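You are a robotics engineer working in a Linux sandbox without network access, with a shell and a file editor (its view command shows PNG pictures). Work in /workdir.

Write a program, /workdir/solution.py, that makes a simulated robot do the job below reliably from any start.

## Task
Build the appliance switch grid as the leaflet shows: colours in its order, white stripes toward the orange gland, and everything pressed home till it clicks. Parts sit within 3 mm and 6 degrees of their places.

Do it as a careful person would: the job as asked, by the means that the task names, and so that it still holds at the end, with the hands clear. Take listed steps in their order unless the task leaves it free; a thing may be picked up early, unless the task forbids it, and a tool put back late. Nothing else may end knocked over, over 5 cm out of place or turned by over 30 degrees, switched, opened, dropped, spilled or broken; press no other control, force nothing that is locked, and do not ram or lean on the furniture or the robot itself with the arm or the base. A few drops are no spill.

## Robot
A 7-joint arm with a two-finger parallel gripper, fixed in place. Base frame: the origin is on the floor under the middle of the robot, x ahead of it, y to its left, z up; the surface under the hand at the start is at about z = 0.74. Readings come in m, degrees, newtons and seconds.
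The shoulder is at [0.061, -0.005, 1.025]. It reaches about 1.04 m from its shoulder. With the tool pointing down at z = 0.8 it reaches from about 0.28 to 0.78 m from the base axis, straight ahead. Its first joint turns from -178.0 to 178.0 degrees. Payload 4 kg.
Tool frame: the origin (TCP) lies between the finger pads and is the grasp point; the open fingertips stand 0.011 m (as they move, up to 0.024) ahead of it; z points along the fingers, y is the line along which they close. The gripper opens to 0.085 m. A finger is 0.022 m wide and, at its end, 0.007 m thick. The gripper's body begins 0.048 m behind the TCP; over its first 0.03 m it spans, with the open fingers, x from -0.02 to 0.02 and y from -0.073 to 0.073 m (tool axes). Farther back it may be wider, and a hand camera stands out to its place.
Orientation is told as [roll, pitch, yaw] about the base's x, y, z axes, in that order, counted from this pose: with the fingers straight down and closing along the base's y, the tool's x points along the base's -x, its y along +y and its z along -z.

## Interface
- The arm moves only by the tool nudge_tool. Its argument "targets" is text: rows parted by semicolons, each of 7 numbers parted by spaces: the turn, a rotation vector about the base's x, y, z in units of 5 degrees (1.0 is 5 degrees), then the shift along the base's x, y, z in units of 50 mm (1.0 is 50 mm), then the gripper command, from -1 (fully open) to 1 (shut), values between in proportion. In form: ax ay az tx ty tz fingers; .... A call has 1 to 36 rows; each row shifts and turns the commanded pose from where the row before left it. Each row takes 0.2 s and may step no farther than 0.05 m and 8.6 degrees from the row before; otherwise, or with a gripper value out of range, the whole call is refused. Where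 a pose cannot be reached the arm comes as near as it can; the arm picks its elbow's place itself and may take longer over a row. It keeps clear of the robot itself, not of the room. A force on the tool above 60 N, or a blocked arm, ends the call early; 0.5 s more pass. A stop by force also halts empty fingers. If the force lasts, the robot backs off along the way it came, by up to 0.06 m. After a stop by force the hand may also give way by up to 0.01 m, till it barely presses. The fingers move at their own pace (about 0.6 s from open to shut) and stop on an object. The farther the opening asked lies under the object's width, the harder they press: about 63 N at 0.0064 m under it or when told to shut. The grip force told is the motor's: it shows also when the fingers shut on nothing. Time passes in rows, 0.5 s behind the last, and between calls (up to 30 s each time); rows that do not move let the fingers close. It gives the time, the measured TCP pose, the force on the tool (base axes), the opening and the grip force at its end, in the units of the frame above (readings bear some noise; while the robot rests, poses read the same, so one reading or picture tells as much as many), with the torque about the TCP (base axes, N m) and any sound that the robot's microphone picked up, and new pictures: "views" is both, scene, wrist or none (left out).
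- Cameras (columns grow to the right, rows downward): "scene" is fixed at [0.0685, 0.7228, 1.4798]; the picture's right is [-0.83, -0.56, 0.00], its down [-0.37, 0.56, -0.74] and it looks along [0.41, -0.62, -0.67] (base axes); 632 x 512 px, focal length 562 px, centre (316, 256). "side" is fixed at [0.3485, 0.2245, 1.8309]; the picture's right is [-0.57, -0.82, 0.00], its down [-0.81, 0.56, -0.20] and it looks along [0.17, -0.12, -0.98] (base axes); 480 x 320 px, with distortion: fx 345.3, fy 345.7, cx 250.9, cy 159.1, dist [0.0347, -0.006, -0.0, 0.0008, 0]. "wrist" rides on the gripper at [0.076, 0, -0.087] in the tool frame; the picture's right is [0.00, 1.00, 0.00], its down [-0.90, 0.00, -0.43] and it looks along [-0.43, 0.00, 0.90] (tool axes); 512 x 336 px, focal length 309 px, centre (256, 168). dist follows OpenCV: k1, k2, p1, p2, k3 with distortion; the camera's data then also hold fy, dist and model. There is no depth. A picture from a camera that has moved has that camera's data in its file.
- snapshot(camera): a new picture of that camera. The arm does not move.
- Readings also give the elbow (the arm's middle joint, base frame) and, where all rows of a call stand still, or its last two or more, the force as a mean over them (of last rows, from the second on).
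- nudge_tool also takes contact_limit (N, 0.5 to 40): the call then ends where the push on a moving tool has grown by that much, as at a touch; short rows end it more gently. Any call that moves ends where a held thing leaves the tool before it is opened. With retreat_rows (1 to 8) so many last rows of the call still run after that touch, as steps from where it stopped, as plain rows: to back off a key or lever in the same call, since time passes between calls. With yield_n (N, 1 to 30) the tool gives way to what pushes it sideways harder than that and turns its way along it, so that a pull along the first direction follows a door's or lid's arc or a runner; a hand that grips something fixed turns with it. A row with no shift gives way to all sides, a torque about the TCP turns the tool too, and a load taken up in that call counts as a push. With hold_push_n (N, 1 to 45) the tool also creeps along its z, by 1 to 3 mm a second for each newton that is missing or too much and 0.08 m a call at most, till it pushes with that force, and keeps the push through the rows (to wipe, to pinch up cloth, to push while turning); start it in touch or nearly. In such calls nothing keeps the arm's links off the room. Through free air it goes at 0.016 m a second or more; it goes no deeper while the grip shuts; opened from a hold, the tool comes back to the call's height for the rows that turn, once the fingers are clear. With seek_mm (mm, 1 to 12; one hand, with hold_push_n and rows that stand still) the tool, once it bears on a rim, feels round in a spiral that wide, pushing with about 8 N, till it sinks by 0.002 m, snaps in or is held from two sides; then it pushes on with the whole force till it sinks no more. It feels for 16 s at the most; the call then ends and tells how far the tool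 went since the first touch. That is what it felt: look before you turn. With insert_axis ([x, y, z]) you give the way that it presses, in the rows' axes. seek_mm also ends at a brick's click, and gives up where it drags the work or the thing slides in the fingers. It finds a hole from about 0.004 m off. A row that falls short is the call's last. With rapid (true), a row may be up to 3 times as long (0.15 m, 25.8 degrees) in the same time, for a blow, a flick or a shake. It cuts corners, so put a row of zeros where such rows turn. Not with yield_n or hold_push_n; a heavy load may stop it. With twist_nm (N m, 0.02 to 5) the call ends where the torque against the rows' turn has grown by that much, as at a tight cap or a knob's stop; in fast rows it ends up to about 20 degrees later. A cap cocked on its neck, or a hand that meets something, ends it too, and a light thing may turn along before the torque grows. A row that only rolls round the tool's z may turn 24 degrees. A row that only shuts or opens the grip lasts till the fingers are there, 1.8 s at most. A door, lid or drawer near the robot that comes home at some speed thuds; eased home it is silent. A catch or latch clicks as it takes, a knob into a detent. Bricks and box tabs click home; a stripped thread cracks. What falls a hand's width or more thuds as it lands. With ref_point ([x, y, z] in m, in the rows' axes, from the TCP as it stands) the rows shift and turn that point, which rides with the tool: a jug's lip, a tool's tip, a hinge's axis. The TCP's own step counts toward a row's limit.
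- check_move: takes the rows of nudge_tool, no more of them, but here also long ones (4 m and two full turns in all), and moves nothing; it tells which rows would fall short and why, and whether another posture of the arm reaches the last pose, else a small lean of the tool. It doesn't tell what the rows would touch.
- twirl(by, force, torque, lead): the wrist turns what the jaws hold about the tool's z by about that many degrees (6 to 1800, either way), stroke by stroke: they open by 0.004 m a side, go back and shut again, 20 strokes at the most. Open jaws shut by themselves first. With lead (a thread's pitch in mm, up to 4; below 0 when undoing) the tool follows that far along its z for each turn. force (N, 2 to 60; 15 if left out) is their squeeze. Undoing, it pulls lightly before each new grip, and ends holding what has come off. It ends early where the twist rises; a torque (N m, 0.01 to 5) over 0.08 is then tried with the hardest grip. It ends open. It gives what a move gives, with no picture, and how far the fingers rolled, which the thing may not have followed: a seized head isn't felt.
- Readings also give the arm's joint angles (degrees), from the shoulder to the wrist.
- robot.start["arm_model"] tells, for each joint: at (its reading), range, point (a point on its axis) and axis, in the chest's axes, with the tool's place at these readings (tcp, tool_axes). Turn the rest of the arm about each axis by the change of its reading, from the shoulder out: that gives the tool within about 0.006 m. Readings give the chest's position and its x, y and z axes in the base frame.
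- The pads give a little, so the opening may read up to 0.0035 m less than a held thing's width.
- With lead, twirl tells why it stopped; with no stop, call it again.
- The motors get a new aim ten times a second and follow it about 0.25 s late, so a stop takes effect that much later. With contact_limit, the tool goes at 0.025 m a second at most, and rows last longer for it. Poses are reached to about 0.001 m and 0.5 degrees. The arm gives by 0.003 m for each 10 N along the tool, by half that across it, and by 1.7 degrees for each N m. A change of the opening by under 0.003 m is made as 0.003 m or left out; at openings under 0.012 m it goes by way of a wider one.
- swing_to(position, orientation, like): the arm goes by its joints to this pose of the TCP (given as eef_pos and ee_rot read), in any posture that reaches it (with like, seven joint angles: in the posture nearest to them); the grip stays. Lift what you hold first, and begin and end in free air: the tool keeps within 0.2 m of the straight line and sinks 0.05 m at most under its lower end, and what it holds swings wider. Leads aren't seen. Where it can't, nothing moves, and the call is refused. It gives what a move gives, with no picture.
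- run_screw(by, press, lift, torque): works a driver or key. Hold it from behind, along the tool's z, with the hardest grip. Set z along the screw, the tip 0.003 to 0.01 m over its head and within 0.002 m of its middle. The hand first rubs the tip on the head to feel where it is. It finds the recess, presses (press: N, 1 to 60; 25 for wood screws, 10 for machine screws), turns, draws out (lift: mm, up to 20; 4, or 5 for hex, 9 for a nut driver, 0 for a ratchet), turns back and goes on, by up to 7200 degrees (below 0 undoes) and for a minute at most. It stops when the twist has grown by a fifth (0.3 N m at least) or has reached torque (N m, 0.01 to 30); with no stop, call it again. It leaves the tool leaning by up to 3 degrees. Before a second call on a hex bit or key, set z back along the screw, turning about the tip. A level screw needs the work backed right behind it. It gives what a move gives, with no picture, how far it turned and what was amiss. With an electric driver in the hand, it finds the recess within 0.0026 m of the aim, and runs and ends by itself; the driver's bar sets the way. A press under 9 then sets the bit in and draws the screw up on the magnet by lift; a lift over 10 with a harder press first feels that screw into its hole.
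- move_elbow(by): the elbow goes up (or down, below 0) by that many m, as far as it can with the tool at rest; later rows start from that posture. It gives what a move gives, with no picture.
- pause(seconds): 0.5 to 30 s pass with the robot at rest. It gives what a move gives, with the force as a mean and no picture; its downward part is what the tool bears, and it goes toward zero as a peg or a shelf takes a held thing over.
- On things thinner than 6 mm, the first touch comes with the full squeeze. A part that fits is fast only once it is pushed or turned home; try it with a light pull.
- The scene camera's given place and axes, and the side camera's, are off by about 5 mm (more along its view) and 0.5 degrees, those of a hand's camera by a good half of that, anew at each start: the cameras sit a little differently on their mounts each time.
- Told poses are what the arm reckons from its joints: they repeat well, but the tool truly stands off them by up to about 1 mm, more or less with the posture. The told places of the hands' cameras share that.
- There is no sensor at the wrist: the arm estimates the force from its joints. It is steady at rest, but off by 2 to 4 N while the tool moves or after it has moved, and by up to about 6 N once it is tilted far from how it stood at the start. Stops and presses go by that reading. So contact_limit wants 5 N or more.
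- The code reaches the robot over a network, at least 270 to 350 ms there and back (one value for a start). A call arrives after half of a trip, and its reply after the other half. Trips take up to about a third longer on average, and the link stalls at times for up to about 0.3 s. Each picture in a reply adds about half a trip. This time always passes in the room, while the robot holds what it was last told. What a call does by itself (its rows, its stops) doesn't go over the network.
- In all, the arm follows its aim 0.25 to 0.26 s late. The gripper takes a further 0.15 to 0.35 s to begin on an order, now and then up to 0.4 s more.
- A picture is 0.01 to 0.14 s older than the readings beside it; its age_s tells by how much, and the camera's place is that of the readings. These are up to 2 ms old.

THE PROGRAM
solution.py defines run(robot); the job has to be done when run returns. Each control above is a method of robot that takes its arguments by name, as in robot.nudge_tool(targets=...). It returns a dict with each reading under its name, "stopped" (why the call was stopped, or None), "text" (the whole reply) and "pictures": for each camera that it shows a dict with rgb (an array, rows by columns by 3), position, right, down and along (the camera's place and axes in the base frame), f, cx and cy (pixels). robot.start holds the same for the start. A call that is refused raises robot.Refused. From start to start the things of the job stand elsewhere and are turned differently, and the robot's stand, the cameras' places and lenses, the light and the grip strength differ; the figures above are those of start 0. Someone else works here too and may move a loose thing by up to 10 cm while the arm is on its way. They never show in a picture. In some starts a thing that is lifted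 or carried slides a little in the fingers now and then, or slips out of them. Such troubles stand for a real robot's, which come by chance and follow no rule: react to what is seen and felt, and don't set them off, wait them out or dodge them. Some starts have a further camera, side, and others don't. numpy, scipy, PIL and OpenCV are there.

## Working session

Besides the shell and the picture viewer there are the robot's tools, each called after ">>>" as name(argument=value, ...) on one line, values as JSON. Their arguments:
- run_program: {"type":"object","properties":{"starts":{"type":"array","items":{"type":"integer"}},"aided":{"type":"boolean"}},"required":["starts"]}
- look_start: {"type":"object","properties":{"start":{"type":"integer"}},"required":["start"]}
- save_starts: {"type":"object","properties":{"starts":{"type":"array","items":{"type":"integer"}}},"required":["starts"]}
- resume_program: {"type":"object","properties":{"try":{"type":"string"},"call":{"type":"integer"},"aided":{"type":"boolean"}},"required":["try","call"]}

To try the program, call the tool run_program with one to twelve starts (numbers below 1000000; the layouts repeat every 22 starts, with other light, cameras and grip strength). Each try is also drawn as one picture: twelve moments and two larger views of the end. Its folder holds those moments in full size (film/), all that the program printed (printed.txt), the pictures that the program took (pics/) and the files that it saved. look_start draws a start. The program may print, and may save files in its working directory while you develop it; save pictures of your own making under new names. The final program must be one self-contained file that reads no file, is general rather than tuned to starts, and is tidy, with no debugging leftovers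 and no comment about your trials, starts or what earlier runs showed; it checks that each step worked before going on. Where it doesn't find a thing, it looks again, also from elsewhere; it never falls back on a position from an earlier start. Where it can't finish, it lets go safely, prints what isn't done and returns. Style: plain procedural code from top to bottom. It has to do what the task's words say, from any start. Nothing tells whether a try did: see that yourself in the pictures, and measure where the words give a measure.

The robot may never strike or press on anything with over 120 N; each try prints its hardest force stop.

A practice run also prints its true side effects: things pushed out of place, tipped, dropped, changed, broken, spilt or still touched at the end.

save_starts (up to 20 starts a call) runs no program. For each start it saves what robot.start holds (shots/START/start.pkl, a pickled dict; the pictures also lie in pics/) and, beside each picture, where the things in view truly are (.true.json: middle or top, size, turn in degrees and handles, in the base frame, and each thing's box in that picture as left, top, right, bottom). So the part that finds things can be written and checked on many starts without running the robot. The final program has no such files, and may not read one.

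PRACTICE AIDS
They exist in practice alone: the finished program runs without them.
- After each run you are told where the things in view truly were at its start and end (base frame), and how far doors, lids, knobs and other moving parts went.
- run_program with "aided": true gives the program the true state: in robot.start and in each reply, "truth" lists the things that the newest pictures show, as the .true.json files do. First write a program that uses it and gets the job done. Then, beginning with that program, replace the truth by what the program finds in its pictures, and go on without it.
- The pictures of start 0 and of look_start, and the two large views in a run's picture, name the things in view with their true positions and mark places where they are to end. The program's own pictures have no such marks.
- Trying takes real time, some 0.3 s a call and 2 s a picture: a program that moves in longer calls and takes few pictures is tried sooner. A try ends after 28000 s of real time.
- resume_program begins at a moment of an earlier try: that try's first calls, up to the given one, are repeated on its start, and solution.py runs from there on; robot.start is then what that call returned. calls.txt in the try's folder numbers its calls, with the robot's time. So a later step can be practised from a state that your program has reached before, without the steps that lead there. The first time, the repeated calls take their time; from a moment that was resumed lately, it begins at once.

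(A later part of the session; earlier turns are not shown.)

View /workdir/v/a.png

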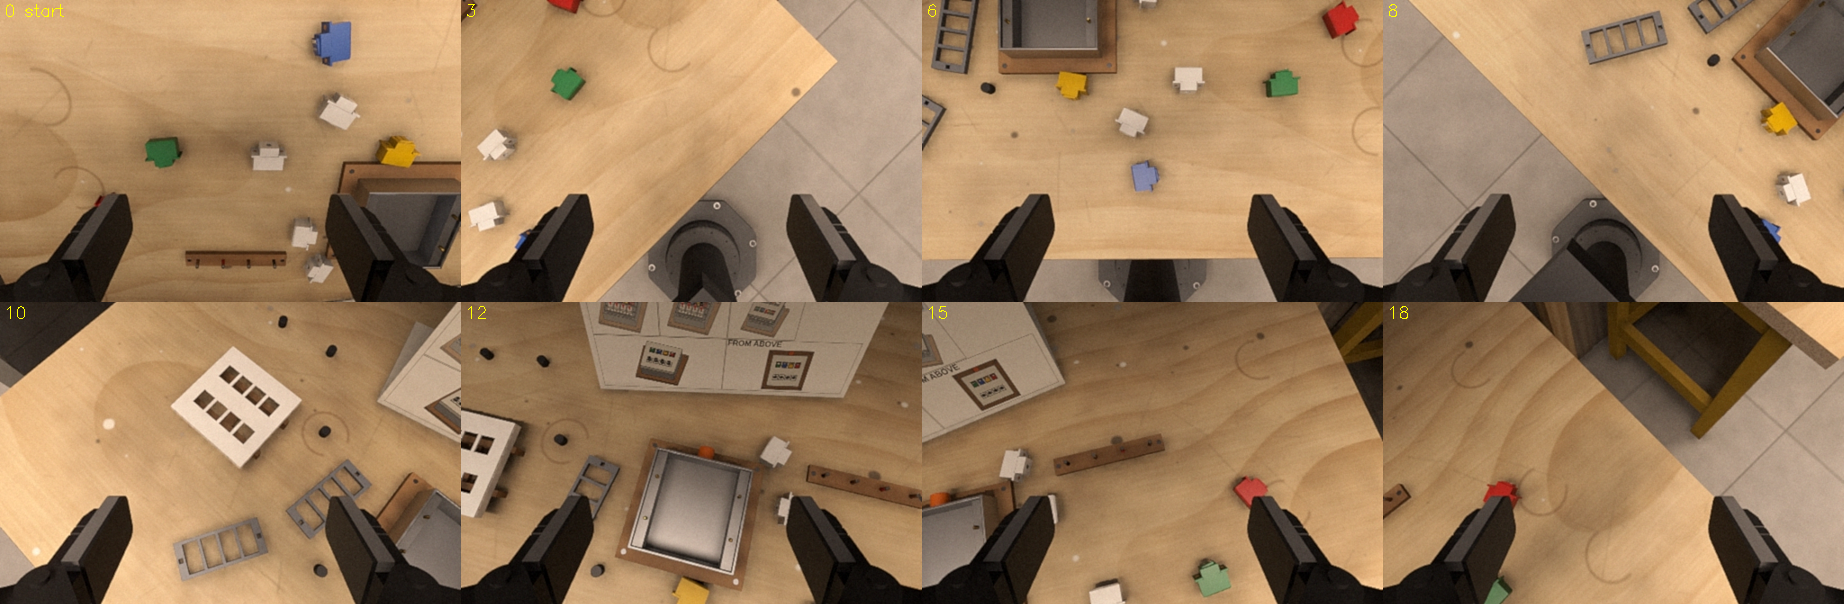

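```bash
cd /workdir; ls; ls src runs; wc -l src/*.py *.py; cat src/p1.py
```

```text
base.py
dims.pkl
e1.py
e2.py
e3.py
e4.py
kin.py
lg.py
m1.py
m2.py
m3.py
m4.py
mont.py
off.py
pics
reach.py
runs
sheet.py
shots
solution.py
src
start0
t0.py
top.py
v
vis.py
runs:
002_start1
003_start0
004_start0
005_start0
006_start0
007_start0
008_start0
009_start1

src:
dev.py
p1.py
p2.py
x1.py
   34 src/dev.py
  182 src/p1.py
  195 src/p2.py
   19 src/x1.py
   75 base.py
   19 e1.py
   45 e2.py
   12 e3.py
    7 e4.py
   36 kin.py
   19 lg.py
   18 m1.py
   58 m2.py
   21 m3.py
   15 m4.py
   13 mont.py
   52 off.py
   19 reach.py
   10 sheet.py
  430 solution.py
   31 t0.py
   20 top.py
   99 vis.py
 1429 total
"""Build the appliance switch grid: frames, switches, fuse holders, fuses, caps, cover plate.

Parts are found by fitting their edges in the hand camera's pictures. Poses are 4 x 4
matrices in the base frame, in metres; the shapes of the parts are written in millimetres.
"""
from types import SimpleNamespace

import cv2
import numpy as np
from numpy.linalg import inv, norm
from scipy.spatial import ConvexHull
from scipy.spatial.transform import Rotation

MM = 0.001
X, Y, Z = np.eye(3)
TOOL_DOWN = np.diag([-1.0, 1.0, -1.0])
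FULL_OPENING = 0.085

S = SimpleNamespace()  # what the program knows: the robot, its last reply, the things seen


class Stuck(Exception):
    """The job cannot go on; the message says why."""


# ---------------------------------------------------------------- poses

def pose(R=np.eye(3), p=(0, 0, 0)):
    T = np.eye(4)
    T[:3, :3], T[:3, 3] = R, p
    return T


def turn(axis, degrees=1.0):
    return Rotation.from_rotvec(np.multiply(axis, degrees), degrees=True).as_matrix()


def turn_between(A, B):
    """Rotation vector, in degrees about the base's axes, that takes pose A to pose B."""
    return Rotation.from_matrix(B[:3, :3] @ A[:3, :3].T).as_rotvec(degrees=True)


def moved(T, shift=(0, 0, 0), spin=(0, 0, 0)):
    return pose(turn(spin) @ T[:3, :3], T[:3, 3] + shift)


def apply(T, points):
    return np.asarray(points) @ T[:3, :3].T + T[:3, 3]


def heading(v):
    return np.degrees(np.arctan2(v[1], v[0]))


def angle(a, b):
    return np.degrees(np.arctan2(norm(np.cross(a, b)), np.dot(a, b)))


def wrapped(degrees):
    return (degrees + 180) % 360 - 180


def apart(A, B):
    return norm(A[:2, 3] - B[:2, 3])


# ---------------------------------------------------------------- shapes: unions of convex solids

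def block(xs, ys, zs):
    return np.array([[x, y, z] for x in xs for y in ys for z in zs], float)


def stack(*levels):
    """A centred solid from (half x, half y, z) levels."""
    return np.vstack([block((-x, x), (-y, y), (z,)) for x, y, z in levels])


def lathe(*levels, at=(0, 0), sides=24):
    """A round solid from (radius, z) levels."""
    a = np.arange(sides) * 2 * np.pi / sides
    return np.vstack([np.c_[at[0] + r * np.cos(a), at[1] + r * np.sin(a), np.full(sides, z)] for r, z in levels])


def four_windows(half_length, half_window, ys, zs):
    """The bars and ends around a row of four windows."""
    ends = [-half_length] + [x + s * half_window for x in (-42, -14, 14, 42) for s in (-1, 1)] + [half_length]
    return [block(ends[k:k + 2], ys, zs) for k in range(0, 10, 2)]


def distance_to(shape, points):
    """How far points (in the shape's frame) lie outside it, or a little less; negative inside."""
    heights = points @ shape.planes[:, :3].T + shape.planes[:, 3]
    return np.maximum.reduceat(heights, shape.first, axis=1).min(axis=1)


def make_shape(solids, spacing):
    """Face planes of the solids, and points along the edges that show on their union."""
    solids = [solid * MM for solid in solids]
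    planes, rows = [], []
    for solid in solids:
        hull = ConvexHull(solid)
        planes.append(hull.equations[np.unique(hull.equations.round(5) + 0.0, axis=0, return_index=True)[1]])
        for face, corners in enumerate(hull.simplices):
            for k, other in enumerate(hull.neighbors[face]):
                n1, n2 = hull.equations[face, :3], hull.equations[other, :3]
                if other > face and n1 @ n2 < 0.9999:
                    a, b = solid[np.delete(corners, k)]
                    count = max(1, int(norm(b - a) / MM / spacing))
                    rows += [[a + (b - a) * (i + 0.5) / count, (b - a) / norm(b - a), n1, n2] for i in range(count)]
    corners = np.vstack(solids)
    shape = SimpleNamespace(solids=solids, corners=corners, planes=np.vstack(planes),
                            first=np.cumsum([0] + [len(p) for p in planes[:-1]]),
                            middle=(corners.min(0) + corners.max(0)) / 2, radius=norm(np.ptp(corners, axis=0)) / 2)
    points, along, n1, n2 = np.array(rows).transpose(1, 0, 2)
    cos = (n1 * n2).sum(1, keepdims=True)
    a, b = [(u - cos * v) / np.maximum(1 - cos ** 2, 0.3) * 0.1 * MM for u, v in ((n1, n2), (n2, n1))]
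    shows = sum(distance_to(shape, points + probe) < 0 for probe in (a - b, b - a, a + b)) % 2 == 0
    shape.points, shape.along, shape.n1, shape.n2 = points[shows], along[shows], n1[shows], n2[shows]
    shape.sharp = cos[shows, 0] < 0.9
    return shape


def make_shapes():
    """The kit. The box's gland points along its x; a row of modules runs along a frame's x."""
    both = (-1, 1)
    box = [stack((95, 95, 0), (95, 95, 12)), stack((69.5, 69.5, 12), (69.5, 69.5, 15)),
           lathe((10, 72.5), (10, 93), at=(30, 0), sides=16)[:, ::-1]]
    frame = four_windows(56.7, 11.5, (-21.75, 21.75), (0, 10))
    plate = [stack((73.5, 16, 13), (73.5, 16, 16))]
    flanges = []
    for s in both:
        box += [block((s * 69.5, s * 72.5), (-72.5, 72.5), (12, 51.8)),
                block((-69.5, 69.5), (s * 69.5, s * 72.5), (12, 51.8)),
                block((-69.5, 69.5), (s * 54.9, s * 69.5), (12, 46))]
        box += [lathe((2.4, 46), (2.4, 54), (1.3, 55.5), at=(s * 30, t * 60), sides=12) for t in both]
        box += [lathe((3.8, 12), (3.8, 13), at=(s * 84, t * 84), sides=12) for t in both]
        frame += [block((-66, 66), (s * 21.75, s * 27), (0, 10)), block((s * 63.3, s * 66), (-21.75, 21.75), (0, 10))]
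        frame += [block((s * 56.7, s * 63.3), (t * 3.4, t * 21.75), (0, 10)) for t in both]
        plate += four_windows(73.5, 11.35, (s * 16, s * 44), (13, 16))
        plate += [block((-73.5, 73.5), (s * 44, s * 73.5), (13, 16)),
                  block((s * 70.5, s * 73.5), (-73.5, 73.5), (0, 13)),
                  block((-70.5, 70.5), (s * 70.5, s * 73.5), (0, 13))]
        flanges.append(block((-12.5, 12.5), (s * 13, s * 24.9), (0, 3)))
    body = stack((8.8, 19, -24), (10.75, 21, -22), (10.75, 21, 0))
    switch = [body, *flanges, stack((10.75, 13, 0), (10.75, 13, 12.3), (9.5, 11.8, 13.5)),
              stack((8.25, 9.25, 13), (8.25, 9.25, 15.7))]
    holder = [body, *flanges, stack((10.3, 12.9, 0), (10.3, 12.9, 13.5))]
    rack = [stack((90, 14, 0), (90, 14, 9.5))] + [lathe((3.8, 9), (3.8, 10.3), at=(s * 83, 0), sides=12) for s in both]
    return dict(box=make_shape(box, 4), frame=make_shape(frame, 3), plate=make_shape(plate, 4),
                switch=make_shape(switch, 1.5), holder=make_shape(holder, 1.5), rack=make_shape(rack, 3),
                fuse=make_shape([lathe((3.1, 0), (3.1, 25.3))], 1.5),
                cap=make_shape([lathe((8.3, 0), (8.3, 14.3), (7.4, 15.4))], 1.5),
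                leaflet=make_shape([block((-190, 190), (0, 300), (-2, 0))], 8))


def tip_ahead(gap):
    """How far the fingertips stand ahead of the TCP at this opening."""
    return np.sqrt(0.05715 ** 2 - (gap / 2 - 0.0055) ** 2) - 0.033


def finger_pads(gap):
    h, tip = gap / 2 / MM, tip_ahead(gap) / MM
    side = [(11, -37.5), (11, -3), (10.1, -0.9), (8, 0)]
    return [np.array([[a * x, s * y, tip + z] for x, z in side for a in (-1, 1) for y in (h, h + 6.6)]) for s in (-1, 1)]


def finger_links(gap):
    h, tip = gap / 2 / MM, tip_ahead(gap) / MM
    solids = []
    for s in (-1, 1):
        solids += [np.vstack([block((-7, 7), (s * (h + 6), s * (h + 10)), (tip - 4,)),
                              block((-7, 7), (s * (h + 6), s * (h + 15)), (tip - 37,))]),
                   np.vstack([block((-14, 14), (s * h, s * (h + 16)), (tip - 34,)),
                              block((-20, 20), (s * h, s * (h + 30)), (tip - 48,)),
                              block((-20, 20), (s * 5, s * (64 + h / 4.7)), (-52, -80))])]
    return solids


def hand_body():
    """Palm, wrist and the two cameras that stand out on the tool's +x side."""
    return [lathe((44, -78), (44, -150), (50, -170), (50, -340), sides=16),
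            block((30, 105), (-25, 25), (-125, -76)), block((30, 85), (-48, 48), (-200, -150))]
```

```bash
cd /workdir; cat src/p2.py src/x1.py src/dev.py
```

```text
# ---------------------------------------------------------------- the arm's reach

def read_arm(start):
    model = start["arm_model"]
    points = np.array(model["point"])
    chest = pose(np.array(start["chest axes"]).T, start["chest position"])
    S.shoulder = apply(chest, [points[0, 0], points[0, 1], points[1, 2]])
    S.upper_arm, S.forearm = norm(points[3] - points[1]), norm(points[5] - points[3])
    S.wrist_length = norm(model["tcp"] - points[5])
    S.joint_range = np.array(model["range"], float)
    S.joint_range[4] = -130, 130  # stay on one side of the wrist's straight position
    S.joint_range[5, 0] = 5


def joints_for(T):
    """Joint angles that reach T with the elbow up, and the degrees to spare at the tightest joint."""
    wrist = T[:3, 3] - S.wrist_length * T[:3, 2] - S.shoulder
    a, b, c = S.upper_arm, S.forearm, norm(wrist)
    bend = np.arccos(np.clip((c * c - a * a - b * b) / (2 * a * b), -1, 1))
    lean = np.arctan2(norm(wrist[:2]), wrist[2]) - np.arctan2(b * np.sin(bend), a + b * np.cos(bend))
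    q1, q2, q4 = heading(wrist), np.degrees(lean), np.degrees(bend)
    R = (turn(Z, q1) @ turn(Y, q2 + q4)).T @ T[:3, :3]
    q = np.array([q1, q2, 0, q4, -heading(R[:, 2]), angle(R[:, 2], Z), heading([R[2, 0], R[2, 1]])])
    spare = np.minimum(q - S.joint_range[:, 0], S.joint_range[:, 1] - q)
    spare[3] = min(spare[3], q4 - 14)
    return q, spare.min()


def pose_at(q):
    upper = turn(Z, q[0]) @ turn(Y, q[1])
    fore = upper @ turn(Y, q[3])
    R = fore @ turn(Z, -q[4]) @ turn(Y, q[5]) @ turn(Z, 180 - q[6])
    return pose(R, S.shoulder + S.upper_arm * upper[:, 2] + S.forearm * fore[:, 2] + S.wrist_length * R[:, 2])


def spare_reach(*poses):
    return min(joints_for(T)[1] for T in poses)


# ---------------------------------------------------------------- room around the hand

def hand_points(gap):
    """Points on the hand at this opening, each with the room that it needs around it."""
    key = round(gap / MM / 2)
    if key not in S.hand_cache:
        gap = key * 2 * MM
        groups = [(finger_pads(gap), 4, 0), (finger_links(gap)[::2], 6, 0), (finger_links(gap)[1::2], 10, 3),
                  (hand_body(), 16, 8)]
        clouds = [(make_shape(solids, spacing).points, room) for solids, spacing, room in groups]
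        S.hand_cache[key] = (np.vstack([c for c, _ in clouds]),
                             np.concatenate([np.full(len(c), room * MM) for c, room in clouds]))
    return S.hand_cache[key]


def room_around(points, needed, things):
    room = np.full(len(points), 0.1)
    for thing in things:
        shape = S.shapes[thing.kind]
        local = apply(inv(thing.T), points)
        near = norm(local - shape.middle, axis=1) < shape.radius + 0.04
        if near.any():
            room[near] = np.minimum(room[near], distance_to(shape, local[near]))
    return (room - needed).min()


def hand_room(H, gap, things, load=None):
    """The room between the hand at H (with its load) and the things, and its height over the bench."""
    points, needed = hand_points(gap)
    if load is not None:
        extra = apply(load.held, S.shapes[load.kind].points[::4])
        points, needed = np.vstack([points, extra]), np.r_[needed, np.zeros(len(extra))]
    points = apply(H, points)
    return room_around(points, needed, things), (points[:, 2] - needed).min() - S.bench


def others(*left_out):
    return [t for t in S.things if t is not S.load and not any(t is other for other in left_out)]


# ---------------------------------------------------------------- moving

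def told_pose():
    R = Rotation.from_euler("xyz", S.reply["ee_rot"], degrees=True).as_matrix()
    return pose(R @ TOOL_DOWN, S.reply["eef_pos"])


def hand():
    """Where the middle between the fingers is."""
    return told_pose() @ S.hand_offset


def take_aim():
    S.aim, S.landings = hand(), 1


def line(A, B, step=0.045):
    shift, spin = B[:3, 3] - A[:3, 3], turn_between(A, B)
    count = int(max(norm(shift) / step, norm(spin) / 7.5)) + 1
    return [moved(A, shift * k / count, spin * k / count) for k in range(1, count + 1)]


def nudge(poses, **options):
    """Send the hand through the poses. Tells whether it got to the last one."""
    rows, last = [], S.aim
    for T in poses:
        shift = (T @ inv(S.hand_offset) - last @ inv(S.hand_offset))[:3, 3]
        rows.append(" ".join(f"{v:.5f}" for v in (*turn_between(last, T) / 5, *shift / 0.05, S.fingers)))
        last = T
    S.reply = S.robot.nudge_tool(targets=";".join(rows), **options)
    miss, twist = (hand() - last)[:3, 3], turn_between(last, hand())
    if S.reply["stopped"] or "hold_push_n" in options or norm(miss) > 0.003 or norm(twist) > 2:
        take_aim()
        return False
    # Each move lands a little off the commanded pose; the mean of the landings tells where that is.
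    if norm((last - S.aim)[:3, 3]) > MM:
        S.landings = min(S.landings + 1, 6)
        last = moved(last, miss / S.landings, twist / S.landings)
    S.aim = last
    return True


def follow(waypoints, step=0.045, **options):
    poses = [T for A, B in zip([S.aim] + waypoints, waypoints) for T in line(A, B, step)]
    return all(nudge(poses[k:k + 36], **options) for k in range(0, len(poses), 36))


def set_opening(gap):
    S.fingers = float(np.clip(1 - 2 * gap / FULL_OPENING, -1, 1))
    nudge([S.aim])


def opening():
    return S.reply["finger_gap"]


def pulled_in(T, radius=0.56):
    out = (T[:3, 3] - S.shoulder) * (1, 1, 0)
    return moved(T, -out * max(0, 1 - radius / norm(out)))


def route(goal):
    """Waypoints to the goal along which the hand and its load stay clear, or None."""
    start, things = S.aim, others()
    ways = [[start, goal], [start, pulled_in(start), goal], [start, pulled_in(goal), goal],
            [start, pulled_in(start), pulled_in(goal), goal]]
    best = None
    for way in ways:
        qs = [joints_for(T)[0] for T in way]
        qs[0][6] = S.reply["joint angles"][6] + wrapped(qs[0][6] - S.reply["joint angles"][6])
        path = [start]
        for qa, qb, B in zip(qs, qs[1:], way[1:]):
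            count = int(np.abs((qb - qa) * (2, 2, 0, 2, 1, 1, 1)).max() / 7) + 1
            path += [pose_at(qa + (qb - qa) * k / count) for k in range(1, count)] + [B]
        heights = []
        for T in path:
            for rise in np.arange(0, 0.3, 0.01):
                room, height = hand_room(moved(T, rise * Z), opening(), things, S.load)
                if room > 0.015 and height > 0.044:
                    break
            heights.append(T[2, 3] + rise)
        heights = [max(heights[max(0, k - 1):k + 2]) for k in range(len(path))]
        rises = [h - T[2, 3] for T, h in zip(path, heights)]
        path = [moved(T, rise * Z) for T, rise in zip(path, rises)]
        cost = max(rises) + 0.02 * len(way) + any(joints_for(T)[0][3] < 8 for T in path)
        if best is None or cost < best[0]:
            best = cost, path + [goal]
        if cost < 0.15:
            break
    return best[1] if best[0] < 0.35 else None


def raise_elbow():
    if abs(S.reply["joint angles"][2]) > 20:
        S.reply = S.robot.move_elbow(by=0.3)
        take_aim()


def travel(goal, **options):
    """Go to the goal through free air. Tells whether the hand got there with what it held."""
    for _ in range(3):
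        path = route(goal)
        if path is None:
            return False
        if follow(path, **options):
            return True
        if S.load is not None and not still_held():
            return False
        raise_elbow()
    return False


def still_held():
    return abs(opening() - S.load.width) < 0.004 and S.reply["finger_force"] > 5


def camera_pose(target, distance, bearing, slant):
    """Hand pose whose camera looks at the target; the camera is on the hand's `bearing` side."""
    R = turn(Z, bearing + 180) @ turn(Y, slant + 25.5) @ TOOL_DOWN
    return pose(R, target - R @ (S.mount[:3, 3] + distance * S.mount[:3, 2]))

def run(robot):
    S.robot, S.reply, S.hand_offset, S.hand_cache, S.things, S.load, S.bench, S.fingers = robot, robot.start, np.eye(4), {}, [], None, 0.74, -1.
    S.shapes = make_shapes(); read_arm(robot.start); take_aim()
    pic = robot.start['pictures']['wrist']
    S.mount = inv(told_pose()) @ pose(np.c_[pic['right'], pic['down'], pic['along']], pic['position'])
    print(joints_for(hand()), S.reply['joint angles'], pose_at(joints_for(hand())[0]) - hand())
    for k, (r, b, sl) in enumerate([(.45, -45, 0), (.45, 0, 0), (.45, 45, 0), (.78, 42, 15), (.78, 14, 15), (.78, -14, 15), (.78, -42, 15)]):
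        T = camera_pose(S.shoulder * (1, 1, 0) + turn(Z, b) @ X * (r - .06) + Z * S.bench, 0.46, b, sl)
        print(T[:3, 3], joints_for(T))
        print(travel(T), S.reply['joint angles'])
        raise_elbow()
        robot.snapshot(camera='wrist')


# ======== development wrapper (not part of the final file)
import pickle as _pickle, time as _time, builtins as _b
_out = open('out.txt', 'w')
LOG = []
def dbg(*a): _b.print(f'[{len(LOG)-1}]', *a, file=_out, flush=True)
print = dbg
np.set_printoptions(precision=4, suppress=True, linewidth=220)
_known = ('clock','eef_pos','ee_rot','wrist_force','mean force','ft_torque','finger_gap','finger_force','joint angles','elbow','chest position','chest axes',"joints allow a turn about the tool's z of")
class _Spy:
    def __init__(self, robot):
        self.robot, self.start, self.Refused = robot, robot.start, robot.Refused
        LOG.append(dict(robot.start, tag='start')); self.calls = open('moves.txt', 'w'); self.spent = 0
    def __getattr__(self, name):
        def call(**kw):
            import sys
            f = sys._getframe(1); tag = []
            while f and f.f_code.co_name not in ('run', '_run'): tag.append(f.f_code.co_name); f = f.f_back
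            t = _time.time(); r = getattr(self.robot, name)(**kw); self.spent += _time.time() - t
            full = dict({k: v for k, v in LOG[-1].items() if k not in ('pictures', 'state')}, **r); full['tag'] = '<'.join(x for x in tag if x not in ('nudge', 'follow', '<genexpr>'))
            LOG.append(full)
            extra = [l[:150] for l in r.get('text', '').split('\n') if l.split(':')[0] not in _known]
            opts = {k: v for k, v in kw.items() if k != 'targets'}
            _b.print(len(LOG) - 1, full['tag'][:50], opts or '', full['clock'], full['eef_pos'], full['ee_rot'], 'F', full.get('mean force') if 'mean force' in r else full['wrist_force'], 'g', full['finger_gap'], full['finger_force'], 'q', [int(a) for a in full['joint angles']], extra or '', file=self.calls, flush=True)
            return r
        return call
_run = run
def run(robot):
    t = _time.time(); spy = _Spy(robot)
    try: _run(spy)
    finally:
        dbg('real time', round(_time.time() - t), 'in calls', round(spy.spent), 'pictures', sum(bool(r.get('pictures')) for r in LOG))
        _pickle.dump(LOG, open('log.pkl', 'wb'))
```

```bash
cd /workdir; cat vis.py off.py lg.py
```

```text
import numpy as np, cv2
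from scipy.spatial import ConvexHull
from scipy.spatial.transform import Rotation as Rot
from types import SimpleNamespace as NS
MM=1e-3
def rotv(v): return Rot.from_rotvec(v).as_matrix()
def pose(R=np.eye(3),p=(0,0,0)):
    T=np.eye(4);T[:3,:3]=R;T[:3,3]=p;return T
def rz(d): return rotv([0,0,np.radians(d)])
def ry(d): return rotv([0,np.radians(d),0])
def rx(d): return rotv([np.radians(d),0,0])
def apply(T,P): return np.asarray(P)@T[:3,:3].T+T[:3,3]
inv=np.linalg.inv
def slab(x0,x1,y0,y1,z0,z1): return np.array([[x,y,z] for z in (z0,z1) for y in (y0,y1) for x in (x0,x1)],float)
def stack(*levels,at=(0,0)): return np.array([[at[0]+sx*x,at[1]+sy*y,z] for x,y,z in levels for sx in(-1,1) for sy in(-1,1)],float)
def lathe(*levels,at=(0,0),n=24):
    a=np.arange(n)*2*np.pi/n
    return np.vstack([np.c_[at[0]+r*np.cos(a),at[1]+r*np.sin(a),np.full(n,z)] for r,z in levels])
def inside(m,P,grow=0.):
    return (np.maximum.reduceat(P@m.planes[:,:3].T+m.planes[:,3],m.first,axis=1)<grow).any(1)
def build(solids,step=2.0):
    m=NS(V=np.vstack(solids)*MM,solids=[s*MM for s in solids]); planes=[];first=[];rows=[];base=0
    for s in m.solids:
        h=ConvexHull(s); first.append(sum(map(len,planes)))
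        planes.append(h.equations[np.unique(h.equations.round(5)+0.,axis=0,return_index=True)[1]])
        for f,tri in enumerate(h.simplices):
            for k,g in enumerate(h.neighbors[f]):
                n1,n2=h.equations[f,:3],h.equations[g,:3]
                if g>f and n1@n2<0.9999:
                    i,j=np.delete(tri,k); n=max(1,int(np.linalg.norm(s[i]-s[j])/MM/step))
                    rows+=[(base+i,base+j,(t+.5)/n,*n1,*n2) for t in range(n)]
        base+=len(s)
    m.planes=np.vstack(planes);m.first=np.array(first)
    r=np.array(rows);i,j,t=r[:,0].astype(int),r[:,1].astype(int),r[:,2:3];n1,n2=r[:,3:6],r[:,6:9]
    P=m.V[i]*(1-t)+m.V[j]*t; c=(n1*n2).sum(1)[:,None]; s2=np.maximum(1-c*c,0.3)
    a,b=(n1-c*n2)/s2*1e-4,(n2-c*n1)/s2*1e-4
    keep=(inside(m,P+a-b)*1+inside(m,P-a+b)+inside(m,P+a+b))%2==0
    D=m.V[j]-m.V[i]
    m.i,m.j,m.t,m.P,m.n1,m.n2=i[keep],j[keep],t[keep],P[keep],n1[keep],n2[keep]
    m.D=(D/np.linalg.norm(D,axis=1)[:,None])[keep]; m.sharp=c[keep,0]<0.9
    return m
def blocked(m,eye,P):
    a=m.planes[:,:3]@eye+m.planes[:,3]+4e-5; b=(P-eye)@m.planes[:,:3].T
    b[np.abs(b)<1e-12]=1e-12; t=-a/b
    lo=np.maximum.reduceat(np.where(b<0,t,0),m.first,axis=1); hi=np.minimum.reduceat(np.where(b>0,t,1),m.first,axis=1)
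    return (lo<hi).any(1)
def visible(m,eye):
    v=eye-m.P; f1,f2=(v*m.n1).sum(1)>0,(v*m.n2).sum(1)>0
    k=np.flatnonzero(np.where(m.sharp,f1|f2,f1^f2))
    return k[~blocked(m,eye,m.P[k])]
def view_of(pic,fix=np.eye(4)):
    R=Rot.from_matrix(np.c_[pic['right'],pic['down'],pic['along']]).as_matrix()
    v=NS(told=pose(R,pic['position']),f=pic['f'],c=np.array([pic['cx'],pic['cy']])-.5,rgb=pic['rgb'],img=pic['rgb'].astype('f4'),mask=None,dist=pic.get('dist'),fy=pic.get('fy',pic['f']))
    v.T=v.told@fix
    return v
def project(v,P,T=None):
    Q=apply(inv(v.T if T is None else T),P); x=Q[...,:2]/np.maximum(Q[...,2:],1e-3)
    if v.dist is not None:
        k1,k2,p1,p2,k3=v.dist; r=(x*x).sum(-1,keepdims=True); a,b=x[...,:1],x[...,1:]
        x=x*(1+k1*r+k2*r*r+k3*r**3)+np.concatenate([2*p1*a*b+p2*(r+2*a*a),p1*(r+2*b*b)+2*p2*a*b],-1)
    return x*[v.f,v.fy]+v.c
def ray(v,uv): 
    x=(np.asarray(uv,float)-v.c)/v.f
    return np.concatenate([x,np.ones(x.shape[:-1]+(1,))],-1)@v.T[:3,:3].T
def on_plane(v,uv,z):
    d=ray(v,uv); return v.T[:3,3]+d*((z-v.T[2,3])/d[...,2:])
def sample(img,uv): return cv2.remap(img,uv[...,0].astype('f4'),uv[...,1].astype('f4'),cv2.INTER_LINEAR,borderMode=cv2.BORDER_REPLICATE)
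def outline(v,m,T,others=()):
    k=visible(m,apply(inv(T),v.T[:3,3])); P=apply(T,m.P[k]); uv=project(v,P)
    h,w=v.rgb.shape[:2]; ok=(uv>3).all(1)&(uv<[w-4,h-4]).all(1)
    if v.mask is not None: ok&=sample(v.mask,uv[None])[0]==0
    for mo,To in others: ok&=~blocked(mo,apply(inv(To),v.T[:3,3]),apply(inv(To),P))
    d=project(v,apply(T,m.P[k]+m.D[k]*1e-4))-uv; L=np.linalg.norm(d,axis=1); d/=L[:,None]+1e-12
    return k[ok],uv[ok],np.c_[-d[:,1],d[:,0]][ok]
def edges(v,uv,n,reach):
    s=np.arange(-reach-1,reach+1.01,.5); t=np.c_[n[:,1],-n[:,0]]
    q=uv[:,None]+s[None,:,None]*n[:,None]
    p=sum(sample(v.img,q+o*t[:,None]) for o in (-1,0,1))/3
    g=np.linalg.norm(p[:,2:]-p[:,:-2],axis=2)/(p[:,1:-1].mean(2)+40)*100
    s=s[1:-1]; mid=g[:,1:-1]; peak=(mid>=g[:,:-2])&(mid>g[:,2:])
    sc=peak*np.sqrt(mid)*np.exp(-.5*(s[1:-1]/(.7*reach))**2); j=sc.argmax(1)+1; r=np.arange(len(j))
    a,b,c=g[r,j-1],g[r,j],g[r,j+1]
    off=s[j]+.25*(a-c)/np.minimum(a-2*b+c,-1e-6)
    found=sc.max(1)>0
    return off*found,b*found
def draw(v,items,sc=3,crop=None):
    im=cv2.resize(v.rgb,None,fx=sc,fy=sc,interpolation=cv2.INTER_CUBIC); allp=[]
    for m,T in items:
        k,uv,n=outline(v,m,T,[(a,b) for a,b in items if b is not T]); allp.append(uv)
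        for p in (uv+.5)*sc-.5: cv2.circle(im,tuple(np.round(p*16).astype(int).tolist()),10,(0,255,255),-1,cv2.LINE_AA,4)
    if crop and len(np.vstack(allp)):
        p=np.vstack(allp); lo=np.maximum((p.min(0)-crop)*sc,0).astype(int); hi=((p.max(0)+crop)*sc).astype(int)
        im=im[lo[1]:hi[1],lo[0]:hi[0]]
    return im
def triangulate(vs,uvs):
    A=np.zeros((3,3));b=np.zeros(3)
    for v,uv in zip(vs,uvs):
        d=ray(v,uv);d/=np.linalg.norm(d);M=np.eye(3)-np.outer(d,d);A+=M;b+=M@v.T[:3,3]
    return np.linalg.solve(A,b)
from vis import *; from lg import *
from scipy.optimize import least_squares
import kin
np.set_printoptions(precision=3,suppress=True,linewidth=200)
def finger_mask(gap):
    m=np.zeros((336,512),'u1'); x=256-gap/0.085*104
    for s in (0,1):
        P=np.array([[x+3,195],[x+3,336],[0,336],[0,270],[x-75,262],[x-40,195]])
        if s: P[:,0]=512-P[:,0]
        cv2.fillPoly(m,[P.astype('i4')],1)
    return m
def V(log,i,fix=np.eye(4)):
    v=view_of(log[i]['pictures']['wrist'],fix); v.mask=finger_mask(log[i]['finger_gap']); v.tool=pose(kin.E(*log[i]['ee_rot']),log[i]['eef_pos']); v.gap=log[i]['finger_gap']; return v
def D6(x): return pose(rotv(np.radians(x[3:6])),np.array(x[:3])*MM)
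def joint(views,objs,dims,free,fix=None,fit_fix=True,reaches=(8,5,3,2,1.5,1.5),view_sd=0.0,fitf=False):
    """objs: dict(maker,T,views(list idx),dof(mask of 6, world axes))"""
    fx=np.zeros(6) if fix is None else np.array(fix,float); dv=np.zeros((len(views),3)); fs=0.; f0=views[0].f
    for reach in reaches:
        data=[]
        for k,v in enumerate(views): v.T=pose(p=dv[k]*MM)@v.told@D6(fx); v.f=v.fy=f0*(1+fs)
        ms=[build(o['maker'](dims),o.get('step',2)) for o in objs]
        for oi,o in enumerate(objs):
            for vi in o['views']:
                v=views[vi]; k,uv,n=outline(v,ms[oi],o['T'])
                if len(k)<5: continue
                off,g=edges(v,uv,n,reach); w=np.clip((g-1.5)/6,0,1); ok=w>0
                data.append((oi,vi,k[ok],(uv+off[:,None]*n)[ok],n[ok],w[ok]))
        def un(x):
            d=dict(dims); 
            for a,b in zip(free,x): d[a]=dims[a]+b
            k=len(free); Ts=[]
            for o in objs:
                e=np.zeros(6); e[o['dof']]=x[k:k+len(o['dof'])]; k+=len(o['dof'])
                Ts.append(pose(rotv(np.radians(e[3:]))@o['T'][:3,:3],o['T'][:3,3]+e[:3]*MM))
            f=fx+(x[k:k+6] if fit_fix else 0); k+=6
            return d,Ts,f,dv+(x[k+1:].reshape(-1,3) if view_sd else 0),fs+(x[k]/100 if fitf else 0)
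        def res(x):
            d,Ts,f,e,s=un(x); Vs=[np.vstack(o['maker'](d))*MM for o in objs]; out=[]
            for oi,vi,k,q,n,w in data:
                m=ms[oi];P=Vs[oi][m.i[k]]*(1-m.t[k])+Vs[oi][m.j[k]]*m.t[k]; v=views[vi]; v.f=v.fy=f0*(1+s)
                r=((project(v,apply(Ts[oi],P),pose(p=e[vi]*MM)@v.told@D6(f))-q)*n).sum(1); c=reach/4
                out.append(w*c*np.sign(r)*np.sqrt(np.log1p((r/c)**2)))
            return np.concatenate(out+[x*0.02]+([e.ravel()/view_sd*1.0] if view_sd else []))
        n=len(free)+sum(len(o['dof']) for o in objs)+7+(3*len(views) if view_sd else 0)
        s=least_squares(res,np.zeros(n),max_nfev=6,diff_step=None,x_scale=1)
        dims,Ts,fx,dv,fs=un(s.x)
        for o,T in zip(objs,Ts): o['T']=T
    for k,v in enumerate(views): v.T=pose(p=dv[k]*MM)@v.told@D6(fx); v.f=v.fy=f0*(1+fs)
    print('rms',np.sqrt(np.mean(s.fun**2)).round(3),'fix',fx,'fscale',fs,{k:round(float(dims[k]),2) for k in free})
    if view_sd: print('dv rms',dv.std(0))
    for o in objs: print(o['T'][:3,3]*1000,Rot.from_matrix(o['T'][:3,:3]).as_euler('xyz',degrees=True))
    return dims,fx,dv
import pickle,sys,numpy as np,cv2
def L(run):
    import glob
    return pickle.load(open(glob.glob(f'/workdir/runs/{int(run):03d}_*')[0]+'/log.pkl','rb'))
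def show(run,idx,out='v/a.png',sc=1.5,cols=3,crop=None,rot=False,cam='wrist'):
    log=L(run) if not isinstance(run,list) else run; ims=[]
    for i in idx:
        im=log[i]['pictures'][cam]['rgb']
        if crop: im=im[crop[1]:crop[3],crop[0]:crop[2]]
        if rot: im=im[::-1,::-1]
        im=cv2.resize(np.ascontiguousarray(im),None,fx=sc,fy=sc,interpolation=cv2.INTER_CUBIC)
        cv2.putText(im,f"{i} {log[i]['tag']}",(4,16),0,0.55,(255,255,0),1); ims.append(im)
    tile(ims,out,cols)
def tile(ims,out,cols):
    H=max(i.shape[0] for i in ims);W=max(i.shape[1] for i in ims)
    ims=[np.pad(i,((0,H-i.shape[0]),(0,W-i.shape[1]),(0,0))) for i in ims]
    while len(ims)%cols: ims.append(np.zeros_like(ims[0]))
    cv2.imwrite(out,np.vstack([np.hstack(ims[i:i+cols]) for i in range(0,len(ims),cols)])[:,:,::-1])
def tags(run): return [(i,r['tag']) for i,r in enumerate(L(run)) if r.get('pictures')]
```

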